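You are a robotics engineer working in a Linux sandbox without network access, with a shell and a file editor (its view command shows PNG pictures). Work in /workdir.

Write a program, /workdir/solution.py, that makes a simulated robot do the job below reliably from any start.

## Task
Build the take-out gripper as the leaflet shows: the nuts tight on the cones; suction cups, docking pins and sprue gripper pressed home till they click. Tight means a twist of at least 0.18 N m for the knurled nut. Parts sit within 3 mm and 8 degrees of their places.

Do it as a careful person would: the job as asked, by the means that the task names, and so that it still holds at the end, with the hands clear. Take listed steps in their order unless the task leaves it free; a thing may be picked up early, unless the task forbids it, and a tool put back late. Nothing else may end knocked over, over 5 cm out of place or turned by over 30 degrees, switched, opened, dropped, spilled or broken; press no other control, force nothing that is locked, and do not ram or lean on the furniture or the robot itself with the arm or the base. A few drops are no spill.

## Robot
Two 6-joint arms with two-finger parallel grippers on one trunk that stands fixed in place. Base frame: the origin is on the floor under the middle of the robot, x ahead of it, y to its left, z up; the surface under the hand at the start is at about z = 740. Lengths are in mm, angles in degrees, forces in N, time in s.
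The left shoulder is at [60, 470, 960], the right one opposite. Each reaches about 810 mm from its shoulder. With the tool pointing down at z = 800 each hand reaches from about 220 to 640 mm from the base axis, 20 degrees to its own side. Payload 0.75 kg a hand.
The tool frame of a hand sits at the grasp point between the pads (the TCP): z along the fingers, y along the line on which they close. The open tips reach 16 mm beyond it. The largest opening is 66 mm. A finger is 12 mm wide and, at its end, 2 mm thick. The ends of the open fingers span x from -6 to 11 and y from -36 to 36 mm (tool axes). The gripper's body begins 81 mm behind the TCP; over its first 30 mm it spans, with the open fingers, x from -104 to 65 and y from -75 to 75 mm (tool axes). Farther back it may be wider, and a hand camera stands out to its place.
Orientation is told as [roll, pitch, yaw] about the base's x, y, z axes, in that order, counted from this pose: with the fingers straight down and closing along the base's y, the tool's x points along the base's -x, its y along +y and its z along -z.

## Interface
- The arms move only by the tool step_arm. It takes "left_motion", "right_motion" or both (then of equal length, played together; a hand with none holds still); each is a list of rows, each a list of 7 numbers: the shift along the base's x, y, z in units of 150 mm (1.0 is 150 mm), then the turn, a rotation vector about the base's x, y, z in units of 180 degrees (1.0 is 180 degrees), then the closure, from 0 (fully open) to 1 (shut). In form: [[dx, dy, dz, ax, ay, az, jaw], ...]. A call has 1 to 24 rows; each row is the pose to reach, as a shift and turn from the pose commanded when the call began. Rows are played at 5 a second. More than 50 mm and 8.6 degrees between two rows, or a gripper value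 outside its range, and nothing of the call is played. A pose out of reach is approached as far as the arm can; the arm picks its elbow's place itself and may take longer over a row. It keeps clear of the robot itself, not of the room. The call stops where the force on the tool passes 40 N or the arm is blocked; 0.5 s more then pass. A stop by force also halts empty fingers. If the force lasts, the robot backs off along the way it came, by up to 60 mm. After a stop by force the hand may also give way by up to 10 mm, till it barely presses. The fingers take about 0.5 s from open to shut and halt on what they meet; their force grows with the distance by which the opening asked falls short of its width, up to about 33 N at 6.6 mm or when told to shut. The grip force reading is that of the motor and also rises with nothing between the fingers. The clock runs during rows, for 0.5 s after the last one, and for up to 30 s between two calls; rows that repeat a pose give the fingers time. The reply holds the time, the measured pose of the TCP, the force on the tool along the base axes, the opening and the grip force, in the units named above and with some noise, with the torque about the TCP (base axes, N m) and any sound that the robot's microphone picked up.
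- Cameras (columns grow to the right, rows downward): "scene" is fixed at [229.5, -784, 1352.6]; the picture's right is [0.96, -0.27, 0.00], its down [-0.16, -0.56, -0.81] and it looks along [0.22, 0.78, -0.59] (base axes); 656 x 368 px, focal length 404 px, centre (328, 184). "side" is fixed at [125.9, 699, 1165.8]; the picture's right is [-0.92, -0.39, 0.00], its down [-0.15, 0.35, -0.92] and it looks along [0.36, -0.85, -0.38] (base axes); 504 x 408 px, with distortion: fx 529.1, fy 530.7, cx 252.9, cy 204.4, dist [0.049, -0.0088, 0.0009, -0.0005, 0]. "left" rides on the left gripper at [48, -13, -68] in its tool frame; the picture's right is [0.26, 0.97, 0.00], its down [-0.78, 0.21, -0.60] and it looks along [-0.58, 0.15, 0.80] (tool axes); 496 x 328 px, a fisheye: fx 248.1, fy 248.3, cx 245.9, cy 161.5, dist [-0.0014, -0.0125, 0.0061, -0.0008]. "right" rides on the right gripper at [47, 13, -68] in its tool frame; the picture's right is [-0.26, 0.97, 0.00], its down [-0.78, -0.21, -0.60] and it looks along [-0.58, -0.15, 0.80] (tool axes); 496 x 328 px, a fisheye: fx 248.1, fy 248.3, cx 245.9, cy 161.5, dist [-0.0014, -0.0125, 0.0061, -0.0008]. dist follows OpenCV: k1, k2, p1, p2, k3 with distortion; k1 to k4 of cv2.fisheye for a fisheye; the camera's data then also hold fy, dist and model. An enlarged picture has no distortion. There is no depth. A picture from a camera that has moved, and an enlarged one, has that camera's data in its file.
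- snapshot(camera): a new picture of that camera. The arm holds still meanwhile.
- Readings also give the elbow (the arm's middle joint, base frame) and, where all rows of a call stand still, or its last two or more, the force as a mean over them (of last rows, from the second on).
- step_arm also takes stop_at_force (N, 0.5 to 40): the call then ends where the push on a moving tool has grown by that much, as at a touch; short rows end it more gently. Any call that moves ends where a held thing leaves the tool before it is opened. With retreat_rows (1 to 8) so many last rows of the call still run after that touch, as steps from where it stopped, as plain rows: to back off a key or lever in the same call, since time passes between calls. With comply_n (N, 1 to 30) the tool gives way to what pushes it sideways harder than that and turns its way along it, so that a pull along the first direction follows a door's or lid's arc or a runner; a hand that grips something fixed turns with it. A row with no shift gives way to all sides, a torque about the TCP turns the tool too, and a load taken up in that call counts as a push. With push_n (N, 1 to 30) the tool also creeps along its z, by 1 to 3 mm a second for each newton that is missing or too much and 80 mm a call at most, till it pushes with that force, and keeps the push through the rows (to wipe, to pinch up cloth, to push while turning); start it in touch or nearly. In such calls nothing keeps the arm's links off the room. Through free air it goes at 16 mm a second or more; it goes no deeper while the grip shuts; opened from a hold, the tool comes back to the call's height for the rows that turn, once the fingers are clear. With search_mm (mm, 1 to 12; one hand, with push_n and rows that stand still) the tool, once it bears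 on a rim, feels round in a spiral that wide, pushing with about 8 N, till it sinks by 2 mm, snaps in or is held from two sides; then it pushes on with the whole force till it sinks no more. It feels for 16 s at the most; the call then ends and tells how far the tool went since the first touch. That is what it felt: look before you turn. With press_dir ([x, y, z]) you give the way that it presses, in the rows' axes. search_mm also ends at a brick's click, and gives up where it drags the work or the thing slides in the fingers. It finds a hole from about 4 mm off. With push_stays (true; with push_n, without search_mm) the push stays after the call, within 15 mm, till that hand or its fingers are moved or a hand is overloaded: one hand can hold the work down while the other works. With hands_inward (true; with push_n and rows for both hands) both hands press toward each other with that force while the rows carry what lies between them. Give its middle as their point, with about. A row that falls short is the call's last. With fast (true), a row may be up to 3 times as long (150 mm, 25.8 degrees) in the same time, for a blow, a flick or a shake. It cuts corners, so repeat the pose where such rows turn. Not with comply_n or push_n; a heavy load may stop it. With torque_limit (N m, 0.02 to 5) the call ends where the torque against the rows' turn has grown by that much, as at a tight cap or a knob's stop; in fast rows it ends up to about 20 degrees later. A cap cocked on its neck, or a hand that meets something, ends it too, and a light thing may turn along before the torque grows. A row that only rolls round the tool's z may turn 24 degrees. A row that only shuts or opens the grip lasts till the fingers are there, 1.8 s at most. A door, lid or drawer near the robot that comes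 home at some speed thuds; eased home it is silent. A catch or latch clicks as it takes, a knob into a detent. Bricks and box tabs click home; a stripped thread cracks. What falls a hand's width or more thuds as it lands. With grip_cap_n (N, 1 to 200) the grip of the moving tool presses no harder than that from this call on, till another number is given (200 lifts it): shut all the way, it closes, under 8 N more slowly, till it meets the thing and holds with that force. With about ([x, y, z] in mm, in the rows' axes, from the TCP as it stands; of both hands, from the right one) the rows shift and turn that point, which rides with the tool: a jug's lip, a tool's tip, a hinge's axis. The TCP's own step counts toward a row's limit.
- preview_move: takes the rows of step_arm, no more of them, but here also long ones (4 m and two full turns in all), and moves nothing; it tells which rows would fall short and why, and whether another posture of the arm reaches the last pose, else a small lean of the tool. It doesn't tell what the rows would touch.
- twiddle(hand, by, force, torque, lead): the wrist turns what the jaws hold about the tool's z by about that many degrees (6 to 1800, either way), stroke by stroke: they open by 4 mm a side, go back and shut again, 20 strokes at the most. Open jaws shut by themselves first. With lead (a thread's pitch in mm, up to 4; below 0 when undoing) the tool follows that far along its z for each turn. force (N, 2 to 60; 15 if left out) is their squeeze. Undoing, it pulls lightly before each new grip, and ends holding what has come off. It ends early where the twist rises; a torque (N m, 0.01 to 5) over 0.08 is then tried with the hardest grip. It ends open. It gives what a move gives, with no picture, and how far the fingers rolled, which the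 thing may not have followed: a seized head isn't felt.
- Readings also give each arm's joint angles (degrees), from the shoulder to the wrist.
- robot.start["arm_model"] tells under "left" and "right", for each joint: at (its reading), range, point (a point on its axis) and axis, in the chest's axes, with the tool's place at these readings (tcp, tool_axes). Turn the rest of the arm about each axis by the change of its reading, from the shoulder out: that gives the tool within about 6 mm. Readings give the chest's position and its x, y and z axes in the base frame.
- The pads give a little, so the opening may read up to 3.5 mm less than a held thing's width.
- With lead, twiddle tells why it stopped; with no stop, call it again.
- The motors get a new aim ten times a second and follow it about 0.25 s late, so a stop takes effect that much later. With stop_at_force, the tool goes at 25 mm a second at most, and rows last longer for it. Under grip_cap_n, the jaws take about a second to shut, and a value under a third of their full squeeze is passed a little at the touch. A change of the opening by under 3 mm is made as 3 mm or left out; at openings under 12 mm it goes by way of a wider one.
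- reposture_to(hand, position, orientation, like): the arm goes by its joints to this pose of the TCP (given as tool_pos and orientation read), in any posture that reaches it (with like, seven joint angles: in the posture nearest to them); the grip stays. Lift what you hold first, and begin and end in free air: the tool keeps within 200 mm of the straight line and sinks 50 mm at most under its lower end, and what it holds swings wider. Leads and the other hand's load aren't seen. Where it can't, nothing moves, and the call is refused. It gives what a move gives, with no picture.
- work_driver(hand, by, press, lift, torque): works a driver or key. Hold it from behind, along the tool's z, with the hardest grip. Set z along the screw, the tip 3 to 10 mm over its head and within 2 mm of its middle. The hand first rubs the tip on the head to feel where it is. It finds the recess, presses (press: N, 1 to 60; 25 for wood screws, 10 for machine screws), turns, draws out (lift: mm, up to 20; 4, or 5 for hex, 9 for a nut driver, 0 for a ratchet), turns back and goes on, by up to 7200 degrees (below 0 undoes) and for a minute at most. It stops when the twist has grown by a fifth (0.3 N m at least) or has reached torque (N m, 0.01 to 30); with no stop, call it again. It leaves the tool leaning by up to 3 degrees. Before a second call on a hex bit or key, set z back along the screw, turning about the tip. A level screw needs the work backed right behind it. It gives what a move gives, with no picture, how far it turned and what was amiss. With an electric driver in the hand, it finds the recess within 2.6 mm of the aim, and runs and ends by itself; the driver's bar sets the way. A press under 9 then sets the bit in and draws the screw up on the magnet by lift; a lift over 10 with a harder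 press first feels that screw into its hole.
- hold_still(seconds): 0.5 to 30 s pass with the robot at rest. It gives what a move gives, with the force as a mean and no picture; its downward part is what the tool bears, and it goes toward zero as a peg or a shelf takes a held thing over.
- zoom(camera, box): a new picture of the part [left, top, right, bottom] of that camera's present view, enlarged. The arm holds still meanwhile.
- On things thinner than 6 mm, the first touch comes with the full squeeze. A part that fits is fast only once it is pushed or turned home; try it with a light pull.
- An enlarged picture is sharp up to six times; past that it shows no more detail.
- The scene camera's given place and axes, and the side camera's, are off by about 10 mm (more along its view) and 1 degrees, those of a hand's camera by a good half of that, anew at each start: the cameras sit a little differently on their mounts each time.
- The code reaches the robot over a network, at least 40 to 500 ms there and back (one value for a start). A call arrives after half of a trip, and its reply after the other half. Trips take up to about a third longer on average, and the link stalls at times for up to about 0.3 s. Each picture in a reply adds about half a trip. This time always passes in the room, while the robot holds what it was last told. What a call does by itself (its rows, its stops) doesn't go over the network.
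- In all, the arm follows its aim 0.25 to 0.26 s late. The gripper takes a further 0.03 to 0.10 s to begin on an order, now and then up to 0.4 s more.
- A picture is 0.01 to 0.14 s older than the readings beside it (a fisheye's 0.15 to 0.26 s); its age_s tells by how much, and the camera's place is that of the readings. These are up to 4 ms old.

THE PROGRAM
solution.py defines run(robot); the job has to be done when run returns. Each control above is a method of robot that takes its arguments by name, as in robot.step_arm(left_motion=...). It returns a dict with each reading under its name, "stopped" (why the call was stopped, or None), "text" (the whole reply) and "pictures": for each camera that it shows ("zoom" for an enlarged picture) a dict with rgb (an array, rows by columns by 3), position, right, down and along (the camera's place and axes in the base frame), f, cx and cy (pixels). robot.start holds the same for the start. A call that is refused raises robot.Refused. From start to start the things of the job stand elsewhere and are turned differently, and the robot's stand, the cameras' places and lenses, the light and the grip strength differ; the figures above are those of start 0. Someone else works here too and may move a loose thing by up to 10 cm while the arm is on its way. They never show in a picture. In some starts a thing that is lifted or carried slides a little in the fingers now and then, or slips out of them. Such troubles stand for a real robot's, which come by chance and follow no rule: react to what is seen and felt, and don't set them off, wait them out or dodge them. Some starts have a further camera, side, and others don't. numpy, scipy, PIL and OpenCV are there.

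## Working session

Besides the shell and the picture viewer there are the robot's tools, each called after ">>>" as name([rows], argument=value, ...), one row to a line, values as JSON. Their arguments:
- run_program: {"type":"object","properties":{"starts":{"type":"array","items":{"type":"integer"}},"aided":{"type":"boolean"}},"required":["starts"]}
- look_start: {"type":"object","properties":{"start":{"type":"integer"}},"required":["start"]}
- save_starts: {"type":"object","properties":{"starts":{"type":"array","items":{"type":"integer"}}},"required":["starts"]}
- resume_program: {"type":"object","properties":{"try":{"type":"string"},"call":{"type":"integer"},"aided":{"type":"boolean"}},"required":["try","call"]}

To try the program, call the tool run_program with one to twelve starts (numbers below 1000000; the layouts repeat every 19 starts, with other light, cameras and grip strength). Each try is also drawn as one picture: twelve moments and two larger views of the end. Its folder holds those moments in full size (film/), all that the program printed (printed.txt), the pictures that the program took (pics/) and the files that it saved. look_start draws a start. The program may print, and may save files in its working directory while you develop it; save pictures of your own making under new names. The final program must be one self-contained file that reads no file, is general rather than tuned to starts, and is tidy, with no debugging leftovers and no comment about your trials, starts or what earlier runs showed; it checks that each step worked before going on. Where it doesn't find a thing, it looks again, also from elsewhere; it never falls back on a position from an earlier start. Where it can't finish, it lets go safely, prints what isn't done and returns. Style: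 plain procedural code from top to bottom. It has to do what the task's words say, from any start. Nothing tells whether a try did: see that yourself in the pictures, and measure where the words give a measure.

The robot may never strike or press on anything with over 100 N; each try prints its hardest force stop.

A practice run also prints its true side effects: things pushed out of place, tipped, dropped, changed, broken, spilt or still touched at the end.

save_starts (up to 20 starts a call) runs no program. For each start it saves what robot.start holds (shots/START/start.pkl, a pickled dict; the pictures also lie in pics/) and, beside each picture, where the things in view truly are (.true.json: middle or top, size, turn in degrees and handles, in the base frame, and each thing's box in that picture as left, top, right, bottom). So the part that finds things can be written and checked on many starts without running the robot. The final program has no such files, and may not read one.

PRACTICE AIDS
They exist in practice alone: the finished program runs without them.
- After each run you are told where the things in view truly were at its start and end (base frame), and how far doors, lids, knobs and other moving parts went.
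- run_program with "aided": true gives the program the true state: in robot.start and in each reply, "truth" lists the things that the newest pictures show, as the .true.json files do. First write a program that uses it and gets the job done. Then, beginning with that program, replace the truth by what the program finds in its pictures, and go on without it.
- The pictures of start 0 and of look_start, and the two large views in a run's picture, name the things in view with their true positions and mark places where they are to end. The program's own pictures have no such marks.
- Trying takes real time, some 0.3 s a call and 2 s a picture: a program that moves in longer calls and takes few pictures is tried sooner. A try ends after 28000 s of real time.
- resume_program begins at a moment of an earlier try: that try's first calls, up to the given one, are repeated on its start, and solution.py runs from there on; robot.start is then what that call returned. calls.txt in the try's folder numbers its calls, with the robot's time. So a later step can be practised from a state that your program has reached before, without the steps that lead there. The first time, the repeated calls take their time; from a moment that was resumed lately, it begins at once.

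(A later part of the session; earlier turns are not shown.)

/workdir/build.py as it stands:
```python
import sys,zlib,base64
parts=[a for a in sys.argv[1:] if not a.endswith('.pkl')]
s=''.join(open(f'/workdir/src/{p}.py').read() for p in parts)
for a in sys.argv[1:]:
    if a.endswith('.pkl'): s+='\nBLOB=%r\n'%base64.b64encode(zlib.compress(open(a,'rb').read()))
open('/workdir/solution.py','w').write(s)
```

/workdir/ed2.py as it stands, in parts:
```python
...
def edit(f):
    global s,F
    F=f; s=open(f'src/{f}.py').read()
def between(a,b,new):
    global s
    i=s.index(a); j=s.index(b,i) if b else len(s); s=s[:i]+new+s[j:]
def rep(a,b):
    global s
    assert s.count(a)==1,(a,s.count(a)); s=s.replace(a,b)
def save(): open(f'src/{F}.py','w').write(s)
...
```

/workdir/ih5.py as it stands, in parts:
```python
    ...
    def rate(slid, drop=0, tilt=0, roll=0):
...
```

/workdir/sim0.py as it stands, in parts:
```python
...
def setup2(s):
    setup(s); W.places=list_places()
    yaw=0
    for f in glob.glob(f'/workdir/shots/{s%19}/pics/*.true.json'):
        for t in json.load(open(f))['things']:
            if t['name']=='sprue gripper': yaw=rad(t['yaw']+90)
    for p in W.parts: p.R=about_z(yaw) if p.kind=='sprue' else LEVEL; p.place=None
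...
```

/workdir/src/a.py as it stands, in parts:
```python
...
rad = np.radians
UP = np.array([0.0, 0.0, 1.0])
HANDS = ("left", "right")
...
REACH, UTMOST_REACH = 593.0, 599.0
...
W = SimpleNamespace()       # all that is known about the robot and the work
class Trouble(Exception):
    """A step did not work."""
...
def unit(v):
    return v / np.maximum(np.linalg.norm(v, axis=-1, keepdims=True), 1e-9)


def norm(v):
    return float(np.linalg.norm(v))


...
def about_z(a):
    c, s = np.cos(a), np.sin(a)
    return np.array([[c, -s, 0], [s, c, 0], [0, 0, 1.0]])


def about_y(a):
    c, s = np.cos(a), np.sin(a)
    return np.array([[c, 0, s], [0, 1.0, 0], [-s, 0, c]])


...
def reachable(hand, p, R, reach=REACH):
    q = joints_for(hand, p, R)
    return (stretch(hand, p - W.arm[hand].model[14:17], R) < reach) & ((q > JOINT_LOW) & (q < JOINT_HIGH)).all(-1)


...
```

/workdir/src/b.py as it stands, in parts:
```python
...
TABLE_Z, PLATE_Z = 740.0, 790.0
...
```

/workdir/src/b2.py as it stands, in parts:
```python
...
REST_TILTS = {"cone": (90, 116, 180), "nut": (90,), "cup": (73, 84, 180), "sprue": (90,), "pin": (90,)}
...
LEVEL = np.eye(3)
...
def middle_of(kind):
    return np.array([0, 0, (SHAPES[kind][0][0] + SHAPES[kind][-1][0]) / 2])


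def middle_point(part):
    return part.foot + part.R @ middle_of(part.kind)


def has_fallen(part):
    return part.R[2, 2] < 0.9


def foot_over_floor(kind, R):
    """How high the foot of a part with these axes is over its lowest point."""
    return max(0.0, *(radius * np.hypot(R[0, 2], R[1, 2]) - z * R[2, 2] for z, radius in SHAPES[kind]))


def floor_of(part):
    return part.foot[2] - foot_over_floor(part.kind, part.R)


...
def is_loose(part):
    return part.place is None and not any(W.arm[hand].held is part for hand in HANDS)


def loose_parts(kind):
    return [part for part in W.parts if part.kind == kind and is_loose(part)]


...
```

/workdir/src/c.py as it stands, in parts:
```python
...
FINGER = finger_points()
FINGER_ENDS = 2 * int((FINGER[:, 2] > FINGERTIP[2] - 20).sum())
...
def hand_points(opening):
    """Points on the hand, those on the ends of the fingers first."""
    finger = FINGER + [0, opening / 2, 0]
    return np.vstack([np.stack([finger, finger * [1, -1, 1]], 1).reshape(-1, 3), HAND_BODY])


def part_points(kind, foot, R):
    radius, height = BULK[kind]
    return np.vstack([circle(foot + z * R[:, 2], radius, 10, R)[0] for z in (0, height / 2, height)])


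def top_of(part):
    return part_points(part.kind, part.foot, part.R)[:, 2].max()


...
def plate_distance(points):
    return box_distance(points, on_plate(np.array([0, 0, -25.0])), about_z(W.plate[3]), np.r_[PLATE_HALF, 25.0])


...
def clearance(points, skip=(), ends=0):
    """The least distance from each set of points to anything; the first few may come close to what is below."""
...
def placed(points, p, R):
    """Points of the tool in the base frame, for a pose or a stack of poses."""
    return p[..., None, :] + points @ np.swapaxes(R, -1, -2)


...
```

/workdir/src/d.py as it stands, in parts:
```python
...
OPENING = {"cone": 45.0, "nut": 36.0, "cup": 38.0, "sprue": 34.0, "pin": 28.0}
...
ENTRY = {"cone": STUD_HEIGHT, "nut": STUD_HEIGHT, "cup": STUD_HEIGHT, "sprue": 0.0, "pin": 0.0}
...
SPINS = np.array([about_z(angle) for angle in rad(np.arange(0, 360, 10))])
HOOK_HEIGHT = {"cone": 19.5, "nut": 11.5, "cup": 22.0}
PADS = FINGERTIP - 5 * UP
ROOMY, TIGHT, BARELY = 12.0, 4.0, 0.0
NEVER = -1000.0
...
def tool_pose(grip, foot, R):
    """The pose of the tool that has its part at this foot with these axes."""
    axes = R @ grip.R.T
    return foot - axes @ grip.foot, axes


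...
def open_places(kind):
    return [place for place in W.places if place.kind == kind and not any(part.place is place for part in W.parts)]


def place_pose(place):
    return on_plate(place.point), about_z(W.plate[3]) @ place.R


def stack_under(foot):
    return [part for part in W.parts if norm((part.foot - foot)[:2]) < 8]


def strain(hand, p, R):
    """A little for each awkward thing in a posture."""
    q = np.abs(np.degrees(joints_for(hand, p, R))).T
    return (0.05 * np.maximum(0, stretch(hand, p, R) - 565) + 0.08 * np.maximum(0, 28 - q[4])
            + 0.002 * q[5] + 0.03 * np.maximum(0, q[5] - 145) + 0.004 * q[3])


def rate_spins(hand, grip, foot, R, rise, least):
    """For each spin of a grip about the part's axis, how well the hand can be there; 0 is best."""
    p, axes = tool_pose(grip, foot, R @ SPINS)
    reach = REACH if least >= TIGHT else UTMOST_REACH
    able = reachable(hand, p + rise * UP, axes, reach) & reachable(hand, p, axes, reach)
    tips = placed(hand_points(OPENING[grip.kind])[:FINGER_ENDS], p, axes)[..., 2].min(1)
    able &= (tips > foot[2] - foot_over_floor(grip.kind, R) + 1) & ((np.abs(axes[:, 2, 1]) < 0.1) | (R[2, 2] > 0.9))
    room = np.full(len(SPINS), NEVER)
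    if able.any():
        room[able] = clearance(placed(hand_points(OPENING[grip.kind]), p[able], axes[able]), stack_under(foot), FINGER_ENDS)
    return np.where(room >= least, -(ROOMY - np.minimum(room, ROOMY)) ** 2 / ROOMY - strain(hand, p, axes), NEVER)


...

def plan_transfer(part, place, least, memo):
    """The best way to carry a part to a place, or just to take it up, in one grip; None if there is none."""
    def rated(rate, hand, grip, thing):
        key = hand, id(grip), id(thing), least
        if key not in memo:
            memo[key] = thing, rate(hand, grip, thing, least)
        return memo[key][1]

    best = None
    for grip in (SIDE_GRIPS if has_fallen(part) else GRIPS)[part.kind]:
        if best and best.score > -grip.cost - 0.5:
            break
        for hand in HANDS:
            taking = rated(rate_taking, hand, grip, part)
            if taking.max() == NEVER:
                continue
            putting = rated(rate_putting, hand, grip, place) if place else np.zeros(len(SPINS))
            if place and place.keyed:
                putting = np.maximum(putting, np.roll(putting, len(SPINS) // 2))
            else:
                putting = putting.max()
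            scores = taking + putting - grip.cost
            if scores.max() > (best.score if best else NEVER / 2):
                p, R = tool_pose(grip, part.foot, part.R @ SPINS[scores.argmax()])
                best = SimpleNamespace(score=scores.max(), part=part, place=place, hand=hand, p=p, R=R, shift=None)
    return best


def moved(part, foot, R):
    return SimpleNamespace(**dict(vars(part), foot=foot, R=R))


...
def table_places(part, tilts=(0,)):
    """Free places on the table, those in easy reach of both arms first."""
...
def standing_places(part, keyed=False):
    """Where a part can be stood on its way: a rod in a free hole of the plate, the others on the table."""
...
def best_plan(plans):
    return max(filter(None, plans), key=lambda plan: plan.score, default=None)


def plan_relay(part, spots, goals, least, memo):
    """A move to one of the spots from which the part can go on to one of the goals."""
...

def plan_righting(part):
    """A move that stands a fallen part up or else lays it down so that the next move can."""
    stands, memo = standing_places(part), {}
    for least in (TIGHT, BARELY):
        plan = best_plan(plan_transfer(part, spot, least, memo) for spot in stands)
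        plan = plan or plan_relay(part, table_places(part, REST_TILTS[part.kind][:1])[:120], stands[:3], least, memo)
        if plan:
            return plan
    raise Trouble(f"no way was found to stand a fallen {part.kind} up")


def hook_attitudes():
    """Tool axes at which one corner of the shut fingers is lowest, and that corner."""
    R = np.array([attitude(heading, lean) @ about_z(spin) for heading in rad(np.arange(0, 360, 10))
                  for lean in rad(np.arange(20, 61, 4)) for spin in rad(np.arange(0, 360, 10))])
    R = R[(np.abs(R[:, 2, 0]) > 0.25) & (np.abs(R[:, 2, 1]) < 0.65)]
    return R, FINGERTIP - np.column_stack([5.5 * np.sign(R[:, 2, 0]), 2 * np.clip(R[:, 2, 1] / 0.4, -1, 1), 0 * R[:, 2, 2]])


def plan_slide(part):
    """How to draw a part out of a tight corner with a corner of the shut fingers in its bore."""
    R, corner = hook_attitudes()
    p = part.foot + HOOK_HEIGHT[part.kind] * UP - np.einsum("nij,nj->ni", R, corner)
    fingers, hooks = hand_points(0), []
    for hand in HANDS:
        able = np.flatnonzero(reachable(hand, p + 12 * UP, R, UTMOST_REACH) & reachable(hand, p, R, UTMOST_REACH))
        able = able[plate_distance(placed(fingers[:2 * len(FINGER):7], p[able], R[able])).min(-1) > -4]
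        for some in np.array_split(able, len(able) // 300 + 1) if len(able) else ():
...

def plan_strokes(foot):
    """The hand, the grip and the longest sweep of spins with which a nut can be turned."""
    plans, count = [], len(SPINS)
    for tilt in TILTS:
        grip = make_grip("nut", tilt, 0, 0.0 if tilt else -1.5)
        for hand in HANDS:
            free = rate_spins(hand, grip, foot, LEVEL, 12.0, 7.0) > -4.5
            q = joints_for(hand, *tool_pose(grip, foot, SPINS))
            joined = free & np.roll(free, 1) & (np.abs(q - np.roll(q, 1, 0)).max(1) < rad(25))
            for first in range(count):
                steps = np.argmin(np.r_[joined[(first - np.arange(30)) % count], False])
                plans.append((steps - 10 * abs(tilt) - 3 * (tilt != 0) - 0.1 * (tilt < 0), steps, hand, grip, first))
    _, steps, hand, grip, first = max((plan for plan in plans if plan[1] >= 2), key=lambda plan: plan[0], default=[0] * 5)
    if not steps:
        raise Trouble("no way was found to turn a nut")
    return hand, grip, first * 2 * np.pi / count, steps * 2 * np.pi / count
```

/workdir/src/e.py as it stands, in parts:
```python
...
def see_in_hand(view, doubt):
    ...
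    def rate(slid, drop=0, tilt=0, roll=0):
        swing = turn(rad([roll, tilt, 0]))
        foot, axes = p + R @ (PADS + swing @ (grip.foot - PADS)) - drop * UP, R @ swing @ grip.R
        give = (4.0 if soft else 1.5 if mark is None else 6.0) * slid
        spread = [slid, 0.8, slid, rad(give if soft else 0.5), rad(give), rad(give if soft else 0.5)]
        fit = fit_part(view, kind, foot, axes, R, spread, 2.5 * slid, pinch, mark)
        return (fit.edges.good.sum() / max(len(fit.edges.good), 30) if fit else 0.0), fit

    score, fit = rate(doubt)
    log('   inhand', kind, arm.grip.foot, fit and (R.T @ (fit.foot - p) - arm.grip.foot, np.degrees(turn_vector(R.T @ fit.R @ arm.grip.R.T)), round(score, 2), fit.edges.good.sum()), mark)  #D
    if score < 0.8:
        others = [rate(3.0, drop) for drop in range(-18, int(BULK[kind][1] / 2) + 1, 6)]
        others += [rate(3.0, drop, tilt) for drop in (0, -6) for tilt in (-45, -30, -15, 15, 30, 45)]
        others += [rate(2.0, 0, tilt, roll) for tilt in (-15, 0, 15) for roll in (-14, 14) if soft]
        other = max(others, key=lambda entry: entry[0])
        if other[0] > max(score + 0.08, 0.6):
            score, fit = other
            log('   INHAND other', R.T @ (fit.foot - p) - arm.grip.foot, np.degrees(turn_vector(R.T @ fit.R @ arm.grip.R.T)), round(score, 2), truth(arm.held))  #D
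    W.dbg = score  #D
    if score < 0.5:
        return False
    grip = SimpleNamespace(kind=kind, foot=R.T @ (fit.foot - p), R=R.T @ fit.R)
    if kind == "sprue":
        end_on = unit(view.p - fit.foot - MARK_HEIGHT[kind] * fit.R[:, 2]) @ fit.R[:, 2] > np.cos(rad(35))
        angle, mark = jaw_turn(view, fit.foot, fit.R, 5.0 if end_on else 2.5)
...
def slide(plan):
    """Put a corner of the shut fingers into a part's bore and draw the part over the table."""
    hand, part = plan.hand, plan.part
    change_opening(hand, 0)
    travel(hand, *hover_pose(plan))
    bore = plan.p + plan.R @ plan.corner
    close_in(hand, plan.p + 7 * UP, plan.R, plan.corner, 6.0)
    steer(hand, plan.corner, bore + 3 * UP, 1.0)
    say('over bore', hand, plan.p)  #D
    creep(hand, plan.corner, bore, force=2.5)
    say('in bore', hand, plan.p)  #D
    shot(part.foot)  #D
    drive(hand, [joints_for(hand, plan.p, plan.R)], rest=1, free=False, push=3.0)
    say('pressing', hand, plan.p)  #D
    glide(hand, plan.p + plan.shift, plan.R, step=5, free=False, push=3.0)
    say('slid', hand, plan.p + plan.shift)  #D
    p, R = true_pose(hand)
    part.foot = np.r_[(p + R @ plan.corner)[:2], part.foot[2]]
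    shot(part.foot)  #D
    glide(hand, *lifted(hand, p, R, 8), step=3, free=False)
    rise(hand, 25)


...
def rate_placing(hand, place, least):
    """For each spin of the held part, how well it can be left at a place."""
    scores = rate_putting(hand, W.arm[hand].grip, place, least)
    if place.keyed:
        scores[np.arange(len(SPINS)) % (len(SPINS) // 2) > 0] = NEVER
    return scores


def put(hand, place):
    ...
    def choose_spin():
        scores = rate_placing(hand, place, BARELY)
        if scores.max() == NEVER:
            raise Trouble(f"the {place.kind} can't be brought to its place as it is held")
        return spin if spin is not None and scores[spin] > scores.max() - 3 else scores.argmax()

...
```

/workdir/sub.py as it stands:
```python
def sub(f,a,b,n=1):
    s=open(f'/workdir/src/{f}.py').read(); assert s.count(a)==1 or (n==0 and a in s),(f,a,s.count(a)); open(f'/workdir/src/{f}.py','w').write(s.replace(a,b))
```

View /workdir/v/a.png

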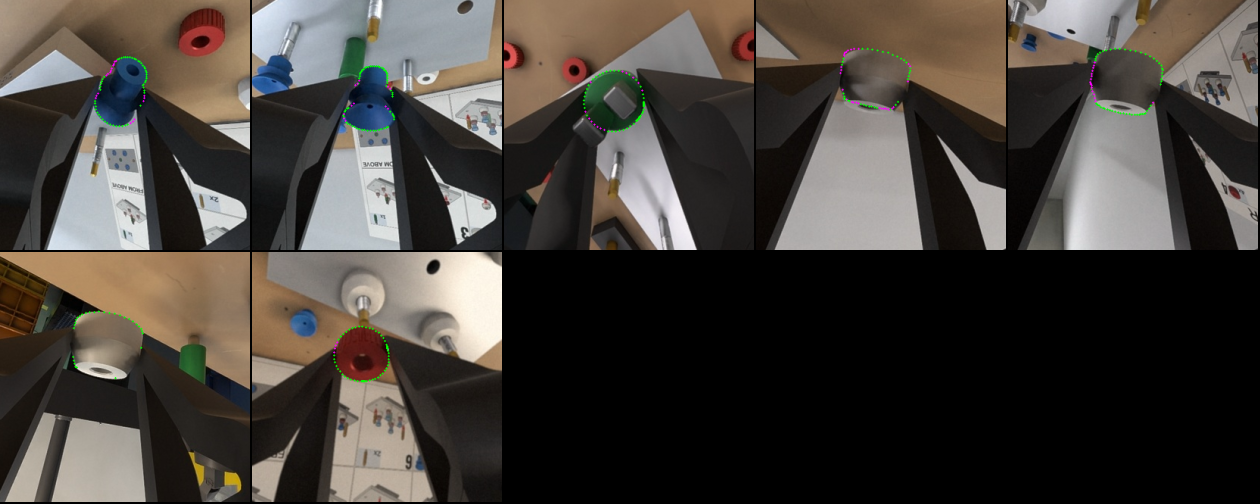

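```bash
cd /workdir; cat > ed11.py <<'EOF'
from ed2 import *
edit('d')
rep('ROOMY, TIGHT, BARELY = 12.0, 4.0, 0.0','ROOMY, TIGHT, BARELY, SCRAPING = 12.0, 4.0, 0.0, -2.5')
between('def rate_spins(','def plan_transfer','''def rate_spins(hand, grip, foot, R, rise, least, sunk):
    """For each spin of a grip about the part's axis, how well the hand can be there; 0 is best.

    The fingertips may reach below the part's lowest point by as much as sunk gives.
    """
    p, axes = tool_pose(grip, foot, R @ SPINS)
    reach = REACH if least >= TIGHT else UTMOST_REACH
    able = reachable(hand, p + rise * UP, axes, reach) & reachable(hand, p, axes, reach)
    tips = placed(hand_points(OPENING[grip.kind])[:FINGER_ENDS], p, axes)[..., 2].min(1)
    able &= (tips > foot[2] - foot_over_floor(grip.kind, R) - sunk) & ((np.abs(axes[:, 2, 1]) < 0.1) | (R[2, 2] > 0.9))
    room = np.full(len(SPINS), NEVER)
    if able.any():
        room[able] = clearance(placed(hand_points(OPENING[grip.kind]), p[able], axes[able]), stack_under(foot), FINGER_ENDS)
    return np.where(room >= least, -(ROOMY - np.minimum(room, ROOMY)) ** 2 / ROOMY - strain(hand, p, axes), NEVER)


def rate_taking(hand, grip, part, least):
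    return rate_spins(hand, grip, part.foot, part.R, 40.0, least, -1.0)


def rate_putting(hand, grip, place, least):
    rise = 20.0 if place.on_table else ENTRY[place.kind] - place.point[2] + 8
    return rate_spins(hand, grip, *place_pose(place), rise, least, 5.0 if place.on_table else 20.0)


''')
rep("free = rate_spins(hand, grip, foot, LEVEL, 12.0, 7.0) > -4.5","free = rate_spins(hand, grip, foot, LEVEL, 12.0, 7.0, 0.0) > -4.5")
between('def plan_righting(','def hook_attitudes','''def plan_righting(part):
    """A move that stands a fallen part up or else lays it down so that the next move can; None if there is none."""
    stands, memo = standing_places(part), {}
    for least in (TIGHT, BARELY, SCRAPING):
        if plan_transfer(part, None, least, memo):
            plan = best_plan(plan_transfer(part, spot, least, memo) for spot in stands)
            plan = plan or plan_relay(part, table_places(part, REST_TILTS[part.kind][:1])[:120], stands[:3], least, memo)
            if plan:
                return plan
    return None


''')
between('def plan_slide(','def plan_strokes','''def hook_point(part):
    """Where a corner of the shut fingers gets a hold: in the bore of a standing part, on the back of a fallen one."""
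    if has_fallen(part):
        return np.r_[middle_point(part)[:2], top_of(part) - 4]
    return part.foot + HOOK_HEIGHT[part.kind] * UP


def best_hooks(part):
    """The best poses in which a hand has a corner of its shut fingers at the part's hook point."""
    R, corner = hook_attitudes()
    p = hook_point(part) - np.einsum("nij,nj->ni", R, corner)
    fingers, hooks = hand_points(0), []
    for hand in HANDS:
        able = np.flatnonzero(reachable(hand, p + 12 * UP, R, UTMOST_REACH) & reachable(hand, p, R, UTMOST_REACH))
        able = able[plate_distance(placed(fingers[:2 * len(FINGER):7], p[able], R[able])).min(-1) > -4]
        for some in np.array_split(able, len(able) // 300 + 1) if len(able) else ():
            room = clearance(placed(fingers, p[some], R[some]), [part], FINGER_ENDS)
            scores = np.minimum(room, ROOMY) - 3 * np.abs(R[some, 2, 1]) - strain(hand, p[some], R[some]) / 2
            hooks += [SimpleNamespace(score=score, part=part, hand=hand, p=p[k], R=R[k], corner=corner[k])
                      for score, k in zip(scores, some)]
    return sorted(hooks, key=lambda hook: -hook.score)[:60]


def plan_slide(part):
    """How to draw a part over the table, out of a tight corner, with the shut fingers; None if there is no way."""
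    if floor_of(part) > TABLE_Z + 2 or not (has_fallen(part) or part.kind in HOOK_HEIGHT):
        return None
    hooks, fingers, shape, best = best_hooks(part), hand_points(0), part_points(part.kind, part.foot, part.R), None
    parts, W.parts = W.parts, [other for other in W.parts if other is not part]
    for direction in rad(np.arange(0, 360, 15)):
        for length in (30, 45, 60, 80, 100, 125):
            shift = length * about_z(direction)[:, 0]
            way = np.outer(np.linspace(0, 1, length // 10 + 1), shift)
            room = clearance(shape + way[:, None], (), len(shape))
            able = [hook for hook in hooks if reachable(hook.hand, hook.p + shift + 12 * UP, hook.R, UTMOST_REACH)]
            near_edge = part.foot[0] + shift[0] < min(part.foot[0], W.plate[0] - 170) - 1
            if room.min() < min(room[0], 8) - 1 or near_edge or not able:
                break
            taking = plan_transfer(moved(part, part.foot + shift, part.R), None, 8.0, {})
            if taking:
                for hook in able[:12]:
                    room = clearance(placed(fingers, hook.p + way, hook.R), (), FINGER_ENDS)
                    score = hook.score + min(room.min(), ROOMY) - min(room[0], ROOMY) - 0.015 * length + taking.score / 5
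                    if best is None or score > best.score:
                        best = SimpleNamespace(**dict(vars(hook), score=score, room=room.min(), shift=shift))
                break
    W.parts = parts
    return best if best and best.room > SCRAPING else None


def hemmed_in(part):
    """Whether a part would be hard to take even with the others of its kind gone."""
    parts, W.parts = W.parts, [other for other in W.parts if other is part or other.kind != part.kind or not is_loose(other)]
    plan = plan_transfer(part, None, TIGHT, {})
    W.parts = parts
    return plan is None


def choose_pair(kind):
    """The part to go on with and its place, such that all parts of the kind get there with the least trouble.

    A part that is hemmed in goes first, since each mounted part leaves less room.
    """
    parts, places, memo = loose_parts(kind), open_places(kind), {}
    plans = [[not has_fallen(part) and plan_transfer(part, place, TIGHT, memo) for place in places] for part in parts]
    scores = np.array([[plan.score if plan else -25 for plan in row] for row in plans])
    urgency = [35 * (not any(row) and hemmed_in(part)) - 4 * part.setbacks for part, row in zip(parts, plans)]
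    i, j = max(zip(*linear_sum_assignment(scores, maximize=True)), key=lambda pair: scores[pair] + urgency[pair[0]])
    return parts[i], places[j]


def plan_standing(part, place):
    """A move of a standing part: straight to its place, to a resting place, or a slide; None if there is none."""
    memo, spots = {}, standing_places(part, place.keyed)

    def carry(least):
        return plan_transfer(part, place, least, memo) or plan_relay(part, spots, [place], least, memo)

    free = plan_transfer(part, None, TIGHT, memo)
    slide = None if free else plan_slide(part)
    steady = slide and part.kind != "cup"
    plan = (carry(TIGHT) if free else steady and slide.room > TIGHT and slide) or carry(2.0) or (steady and slide)
    return plan or carry(BARELY) or carry(SCRAPING) or slide


def plan_move(part, place):
    """The next move of a part toward a place."""
    plan = plan_righting(part) or plan_slide(part) if has_fallen(part) else plan_standing(part, place)
    if not plan:
        raise Trouble(f"no way was found to bring a {part.kind} to its place")
    return plan


''')
save()
edit('e')
rep('''        other = max(others, key=lambda entry: entry[0])
        if other[0] > max(score + 0.08, 0.6):
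''','''        other = max(others, key=merit)
        if other[0] > 0.6 and merit(other) > score + 0.08:
''')
rep('''    score, fit = rate(doubt)
''','''    def merit(entry):
        """An outline tells little of a tilt, so a great change of tilt needs more evidence."""
        return entry[0] - min(0.45 * norm(np.cross(entry[1].R[:, 2], R @ grip.R[:, 2])), 0.2) if entry[1] else 0.0

    score, fit = rate(doubt)
''')
rep('"""Put a corner of the shut fingers into a part\'s bore and draw the part over the table."""','"""Set a corner of the shut fingers on a part\'s hook point and draw the part over the table."""')
rep("    part.foot = np.r_[(p + R @ plan.corner)[:2], part.foot[2]]\n","    part.foot = part.foot + (p + R @ plan.corner - bore) * (1, 1, 0)\n")
save()
EOF
python3 ed11.py; python3 sim2.py 16 2 5 | cut -c1-260; cat > sim8.py <<'EOF'
exec(open('/workdir/sim0.py').read().split("if __name__")[0])
def job(k):
    rng=np.random.default_rng(k); setup2(16); t0=time.time()
    for p in W.parts: p.setbacks=0
    for kk in ('cone','nut','sprue'):
        for a,b in zip(loose_parts(kk),open_places(kk)): a.place=b; a.foot,a.R=place_pose(b)
    a=[p for p in loose_parts('cup') if p.foot[0]>600][0]; b=open_places('cup')[0]; out=[]
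    for _ in range(9):
        try: m=plan_move(a,b)
        except Trouble as t: out.append('FAIL'); break
        if m.shift is not None:
            out.append(f'slide {m.shift[:2].round()} r{m.room:.0f}'); c=middle_point(a)+unit(m.shift)*rng.uniform(12,25)+rng.normal(0,4,3)
            a.R=about_z(np.arctan2(m.shift[1],m.shift[0])+rng.normal(0,.6))@about_y(rad(rng.choice([73,73,180]) if has_fallen(a) else 73)); a.foot=c-a.R@middle_of('cup'); a.foot[2]=740+foot_over_floor('cup',a.R); out.append(str(c[:2].round())); continue
        out.append(f"{m.hand[0]} lean{np.degrees(np.arccos(-m.R[2,2])):.0f} s{m.score:.0f}->{np.degrees(np.arccos(m.place.R[2,2])):.0f}{'T' if m.place.on_table else 'F' if m.place.final else 'H'}")
        if m.place.final: break
        a.foot,a.R=place_pose(m.place)
    return ' | '.join(out+['%.0fs'%(time.time()-t0)])
from multiprocessing import Pool
with Pool(2) as P:
    for l in P.map(job,range(6),1): print(l)
EOF
python3 sim8.py
```

```text
16 [505.  40.] [slide [ 99. -33.] r room -1.3 by [ 30. -52.]] (r r20 t-15) (r r19 t-33) (r r15 t45) (r r6 t-37) 102s
2 [405. 140.] (l r11 t-0) (l r20 t-21) (r r20 t-21) (l r7 t-0) 25s
5 [455. -10.] (r r20 t-0) (r r20 t-15) (r r15 t-33) (r r4 t14 [110. -28.]) 27s
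slide [ 30. -52.] r-1 | [614.  -8.] | FAIL | 88s
slide [ 30. -52.] r-1 | [617.  -8.] | FAIL | 94s
slide [ 30. -52.] r-1 | [610.  -8.] | slide [  32. -121.] r7 | [614. -26.] | slide [ -0. -80.] r13 | [613. -43.] | slide [ -0. -60.] r14 | [610. -67.] | slide [ -32. -121.] r13 | [606. -94.] | slide [-16. -58.] r16 | [ 593. -120.] | r lean43 s-0->0T | l lean15 s-2->0F | 159s
slide [ 30. -52.] r-1 | [600.  -3.] | FAIL | 107s
slide [ 30. -52.] r-1 | [615.  -7.] | slide [ 21. -77.] r6 | [617. -23.] | FAIL | 113s
slide [ 30. -52.] r-1 | [610. -13.] | slide [  -0. -125.] r9 | [608. -34.] | FAIL | 97s
```

```bash
cd /workdir; cat > ed12.py <<'EOF'
from ed2 import *
edit('d')
rep('''            taking = plan_transfer(moved(part, part.foot + shift, part.R), None, 8.0, {})
''','''            there = SimpleNamespace(kind=stand_in, foot=np.r_[(middle_point(part) + shift)[:2], TABLE_Z], R=LEVEL)
            taking = plan_transfer(there, None, 8.0, {})
''')
rep('''    parts, W.parts = W.parts, [other for other in W.parts if other is not part]
    for direction''','''    stand_in = "cone" if part.kind == "cone" else "nut"       # needs as much room as a part that lies
    parts, W.parts = W.parts, [other for other in W.parts if other is not part]
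    for direction''')
between('def rate_spins(','def plan_transfer','''def rate_spins(hand, grip, foot, R, rise, sunk):
    """For each spin of a grip about the part's axis: how well the hand can be there (0 is best), and its room.

    The fingertips may reach below the part's lowest point by as much as sunk gives.
    An arm at full stretch counts as short of room.
    """
    p, axes = tool_pose(grip, foot, R @ SPINS)
    able = reachable(hand, p + rise * UP, axes, UTMOST_REACH) & ((np.abs(axes[:, 2, 1]) < 0.1) | (R[2, 2] > 0.9))
    scores, room = np.full((2, len(SPINS)), NEVER)
    if able.any():
        points = placed(hand_points(OPENING[grip.kind]), p, axes)
        able &= reachable(hand, p, axes, UTMOST_REACH)
        able &= points[:, :FINGER_ENDS, 2].min(1) > foot[2] - foot_over_floor(grip.kind, R) - sunk
    if able.any():
        room[able] = clearance(points[able], stack_under(foot), FINGER_ENDS)
        scores = -(ROOMY - np.minimum(room, ROOMY)) ** 2 / ROOMY - strain(hand, p, axes)
        at_ease = reachable(hand, p + rise * UP, axes) & reachable(hand, p, axes)
        room = np.where(at_ease, room, np.minimum(room, TIGHT - 1))
    return scores, room


def with_room(rating, least):
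    return np.where(rating[1] >= least, rating[0], NEVER)


def rate_taking(hand, grip, part):
    return rate_spins(hand, grip, part.foot, part.R, 40.0, -1.0)


def rate_putting(hand, grip, place):
    rise = 20.0 if place.on_table else ENTRY[place.kind] - place.point[2] + 8
    return rate_spins(hand, grip, *place_pose(place), rise, 5.0 if place.on_table else 20.0)


''')
rep('''        key = hand, id(grip), id(thing), least
        if key not in memo:
            memo[key] = thing, rate(hand, grip, thing, least)
        return memo[key][1]
''','''        key = hand, id(grip), id(thing)
        if key not in memo:
            memo[key] = thing, rate(hand, grip, thing)
        return with_room(memo[key][1], least)
''')
rep("free = rate_spins(hand, grip, foot, LEVEL, 12.0, 7.0, 0.0) > -4.5","free = with_room(rate_spins(hand, grip, foot, LEVEL, 12.0, 0.0), 7.0) > -4.5")
save()
edit('e')
rep("scores = rate_putting(hand, W.arm[hand].grip, place, least)","scores = with_room(rate_putting(hand, W.arm[hand].grip, place), least)")
rep("scores = rate_placing(hand, place, BARELY)","scores = rate_placing(hand, place, SCRAPING)")
save()
EOF
python3 ed12.py; python3 sim2.py 16 2 5 | cut -c1-260; python3 sim8.py
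```

```text
16 [505.  40.] [slide [ 99. -33.] r room -1.3 by [ 40. -69.]] (r r20 t-15) (r r19 t-33) (r r20 t-39) (r r7 t45) 29s
2 [405. 140.] (l r11 t-0) (l r20 t-21) (r r20 t-21) (l r7 t-0) 27s
5 [455. -10.] (r r20 t-0) (r r20 t-15) (r r15 t-33) (r r4 t14 [110. -28.]) 29s
slide [ 40. -69.] r-1 | [614.  -8.] | slide [ 21. -77.] r6 | [625. -27.] | slide [ 16. -58.] r12 | [619. -40.] | slide [ 23. -39.] r13 | [629. -58.] | slide [ 15. -26.] r13 | [641. -73.] | slide [ -8. -29.] r29 | [633. -96.] | r lean48 s-23->73T | l lean37 s-1->0T | l lean15 s-2->0F | 88s
slide [ 40. -69.] r-1 | [617.  -8.] | slide [ -0. -80.] r5 | [614. -23.] | slide [ 30. -52.] r10 | [621. -40.] | slide [ 12. -43.] r12 | [623. -57.] | slide [  8. -29.] r16 | [632. -85.] | slide [-15. -26.] r27 | [625. -98.] | r lean25 s-18->0T | r lean45 s-6->0F | 56s
slide [ 40. -69.] r-1 | [610.  -8.] | slide [ 40. -69.] r7 | [619. -23.] | slide [ 30. -52.] r13 | [625. -39.] | slide [ 23. -39.] r12 | [635. -60.] | slide [  8. -29.] r18 | [642. -86.] | slide [-15. -26.] r17 | [ 625. -111.] | r lean43 s-0->0T | l lean15 s-2->0F | 51s
slide [ 40. -69.] r-1 | [600.  -3.] | slide [  -0. -100.] r3 | [592. -21.] | slide [ 21. -77.] r2 | [596. -42.] | slide [ -0. -60.] r6 | [595. -54.] | slide [ 12. -43.] r6 | [597. -70.] | slide [  8. -29.] r10 | [602. -87.] | slide [ -0. -30.] r13 | [602. -99.] | r lean48 s-23->73T | l lean37 s-1->0T | 90s
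slide [ 40. -69.] r-1 | [615.  -7.] | slide [ 21. -77.] r6 | [617. -23.] | slide [ 16. -58.] r11 | [623. -39.] | slide [ 12. -43.] r12 | [634. -64.] | slide [ -8. -29.] r20 | [628. -78.] | r lean48 s-23->73T | l lean37 s-1->0T | l lean15 s-2->0F | 78s
slide [ 40. -69.] r-1 | [610. -13.] | slide [ 21. -77.] r9 | [612. -33.] | slide [ 16. -58.] r13 | [612. -41.] | slide [ 23. -39.] r14 | [616. -58.] | slide [ 15. -26.] r12 | [625. -77.] | r lean43 s-5->0T | l lean15 s-2->0F | 32s
```

```bash
cd /workdir; python3 build.py a b b2 c d e dev f; python3 -c "
import ast,builtins
src=open('solution.py').read(); ns={}; exec(compile(src,'s','exec'),ns)
import symtable
def walk(t):
    for s in t.get_symbols():
        if s.is_global() and s.is_referenced() and s.get_name() not in ns and not hasattr(builtins,s.get_name()): print('undefined',s.get_name(),t.get_name())
    for c in t.get_children(): walk(c)
walk(symtable.symtable(src,'s','exec'))
"
```

```text
undefined x top
undefined y top
undefined z top
undefined angle top
undefined kind top
```

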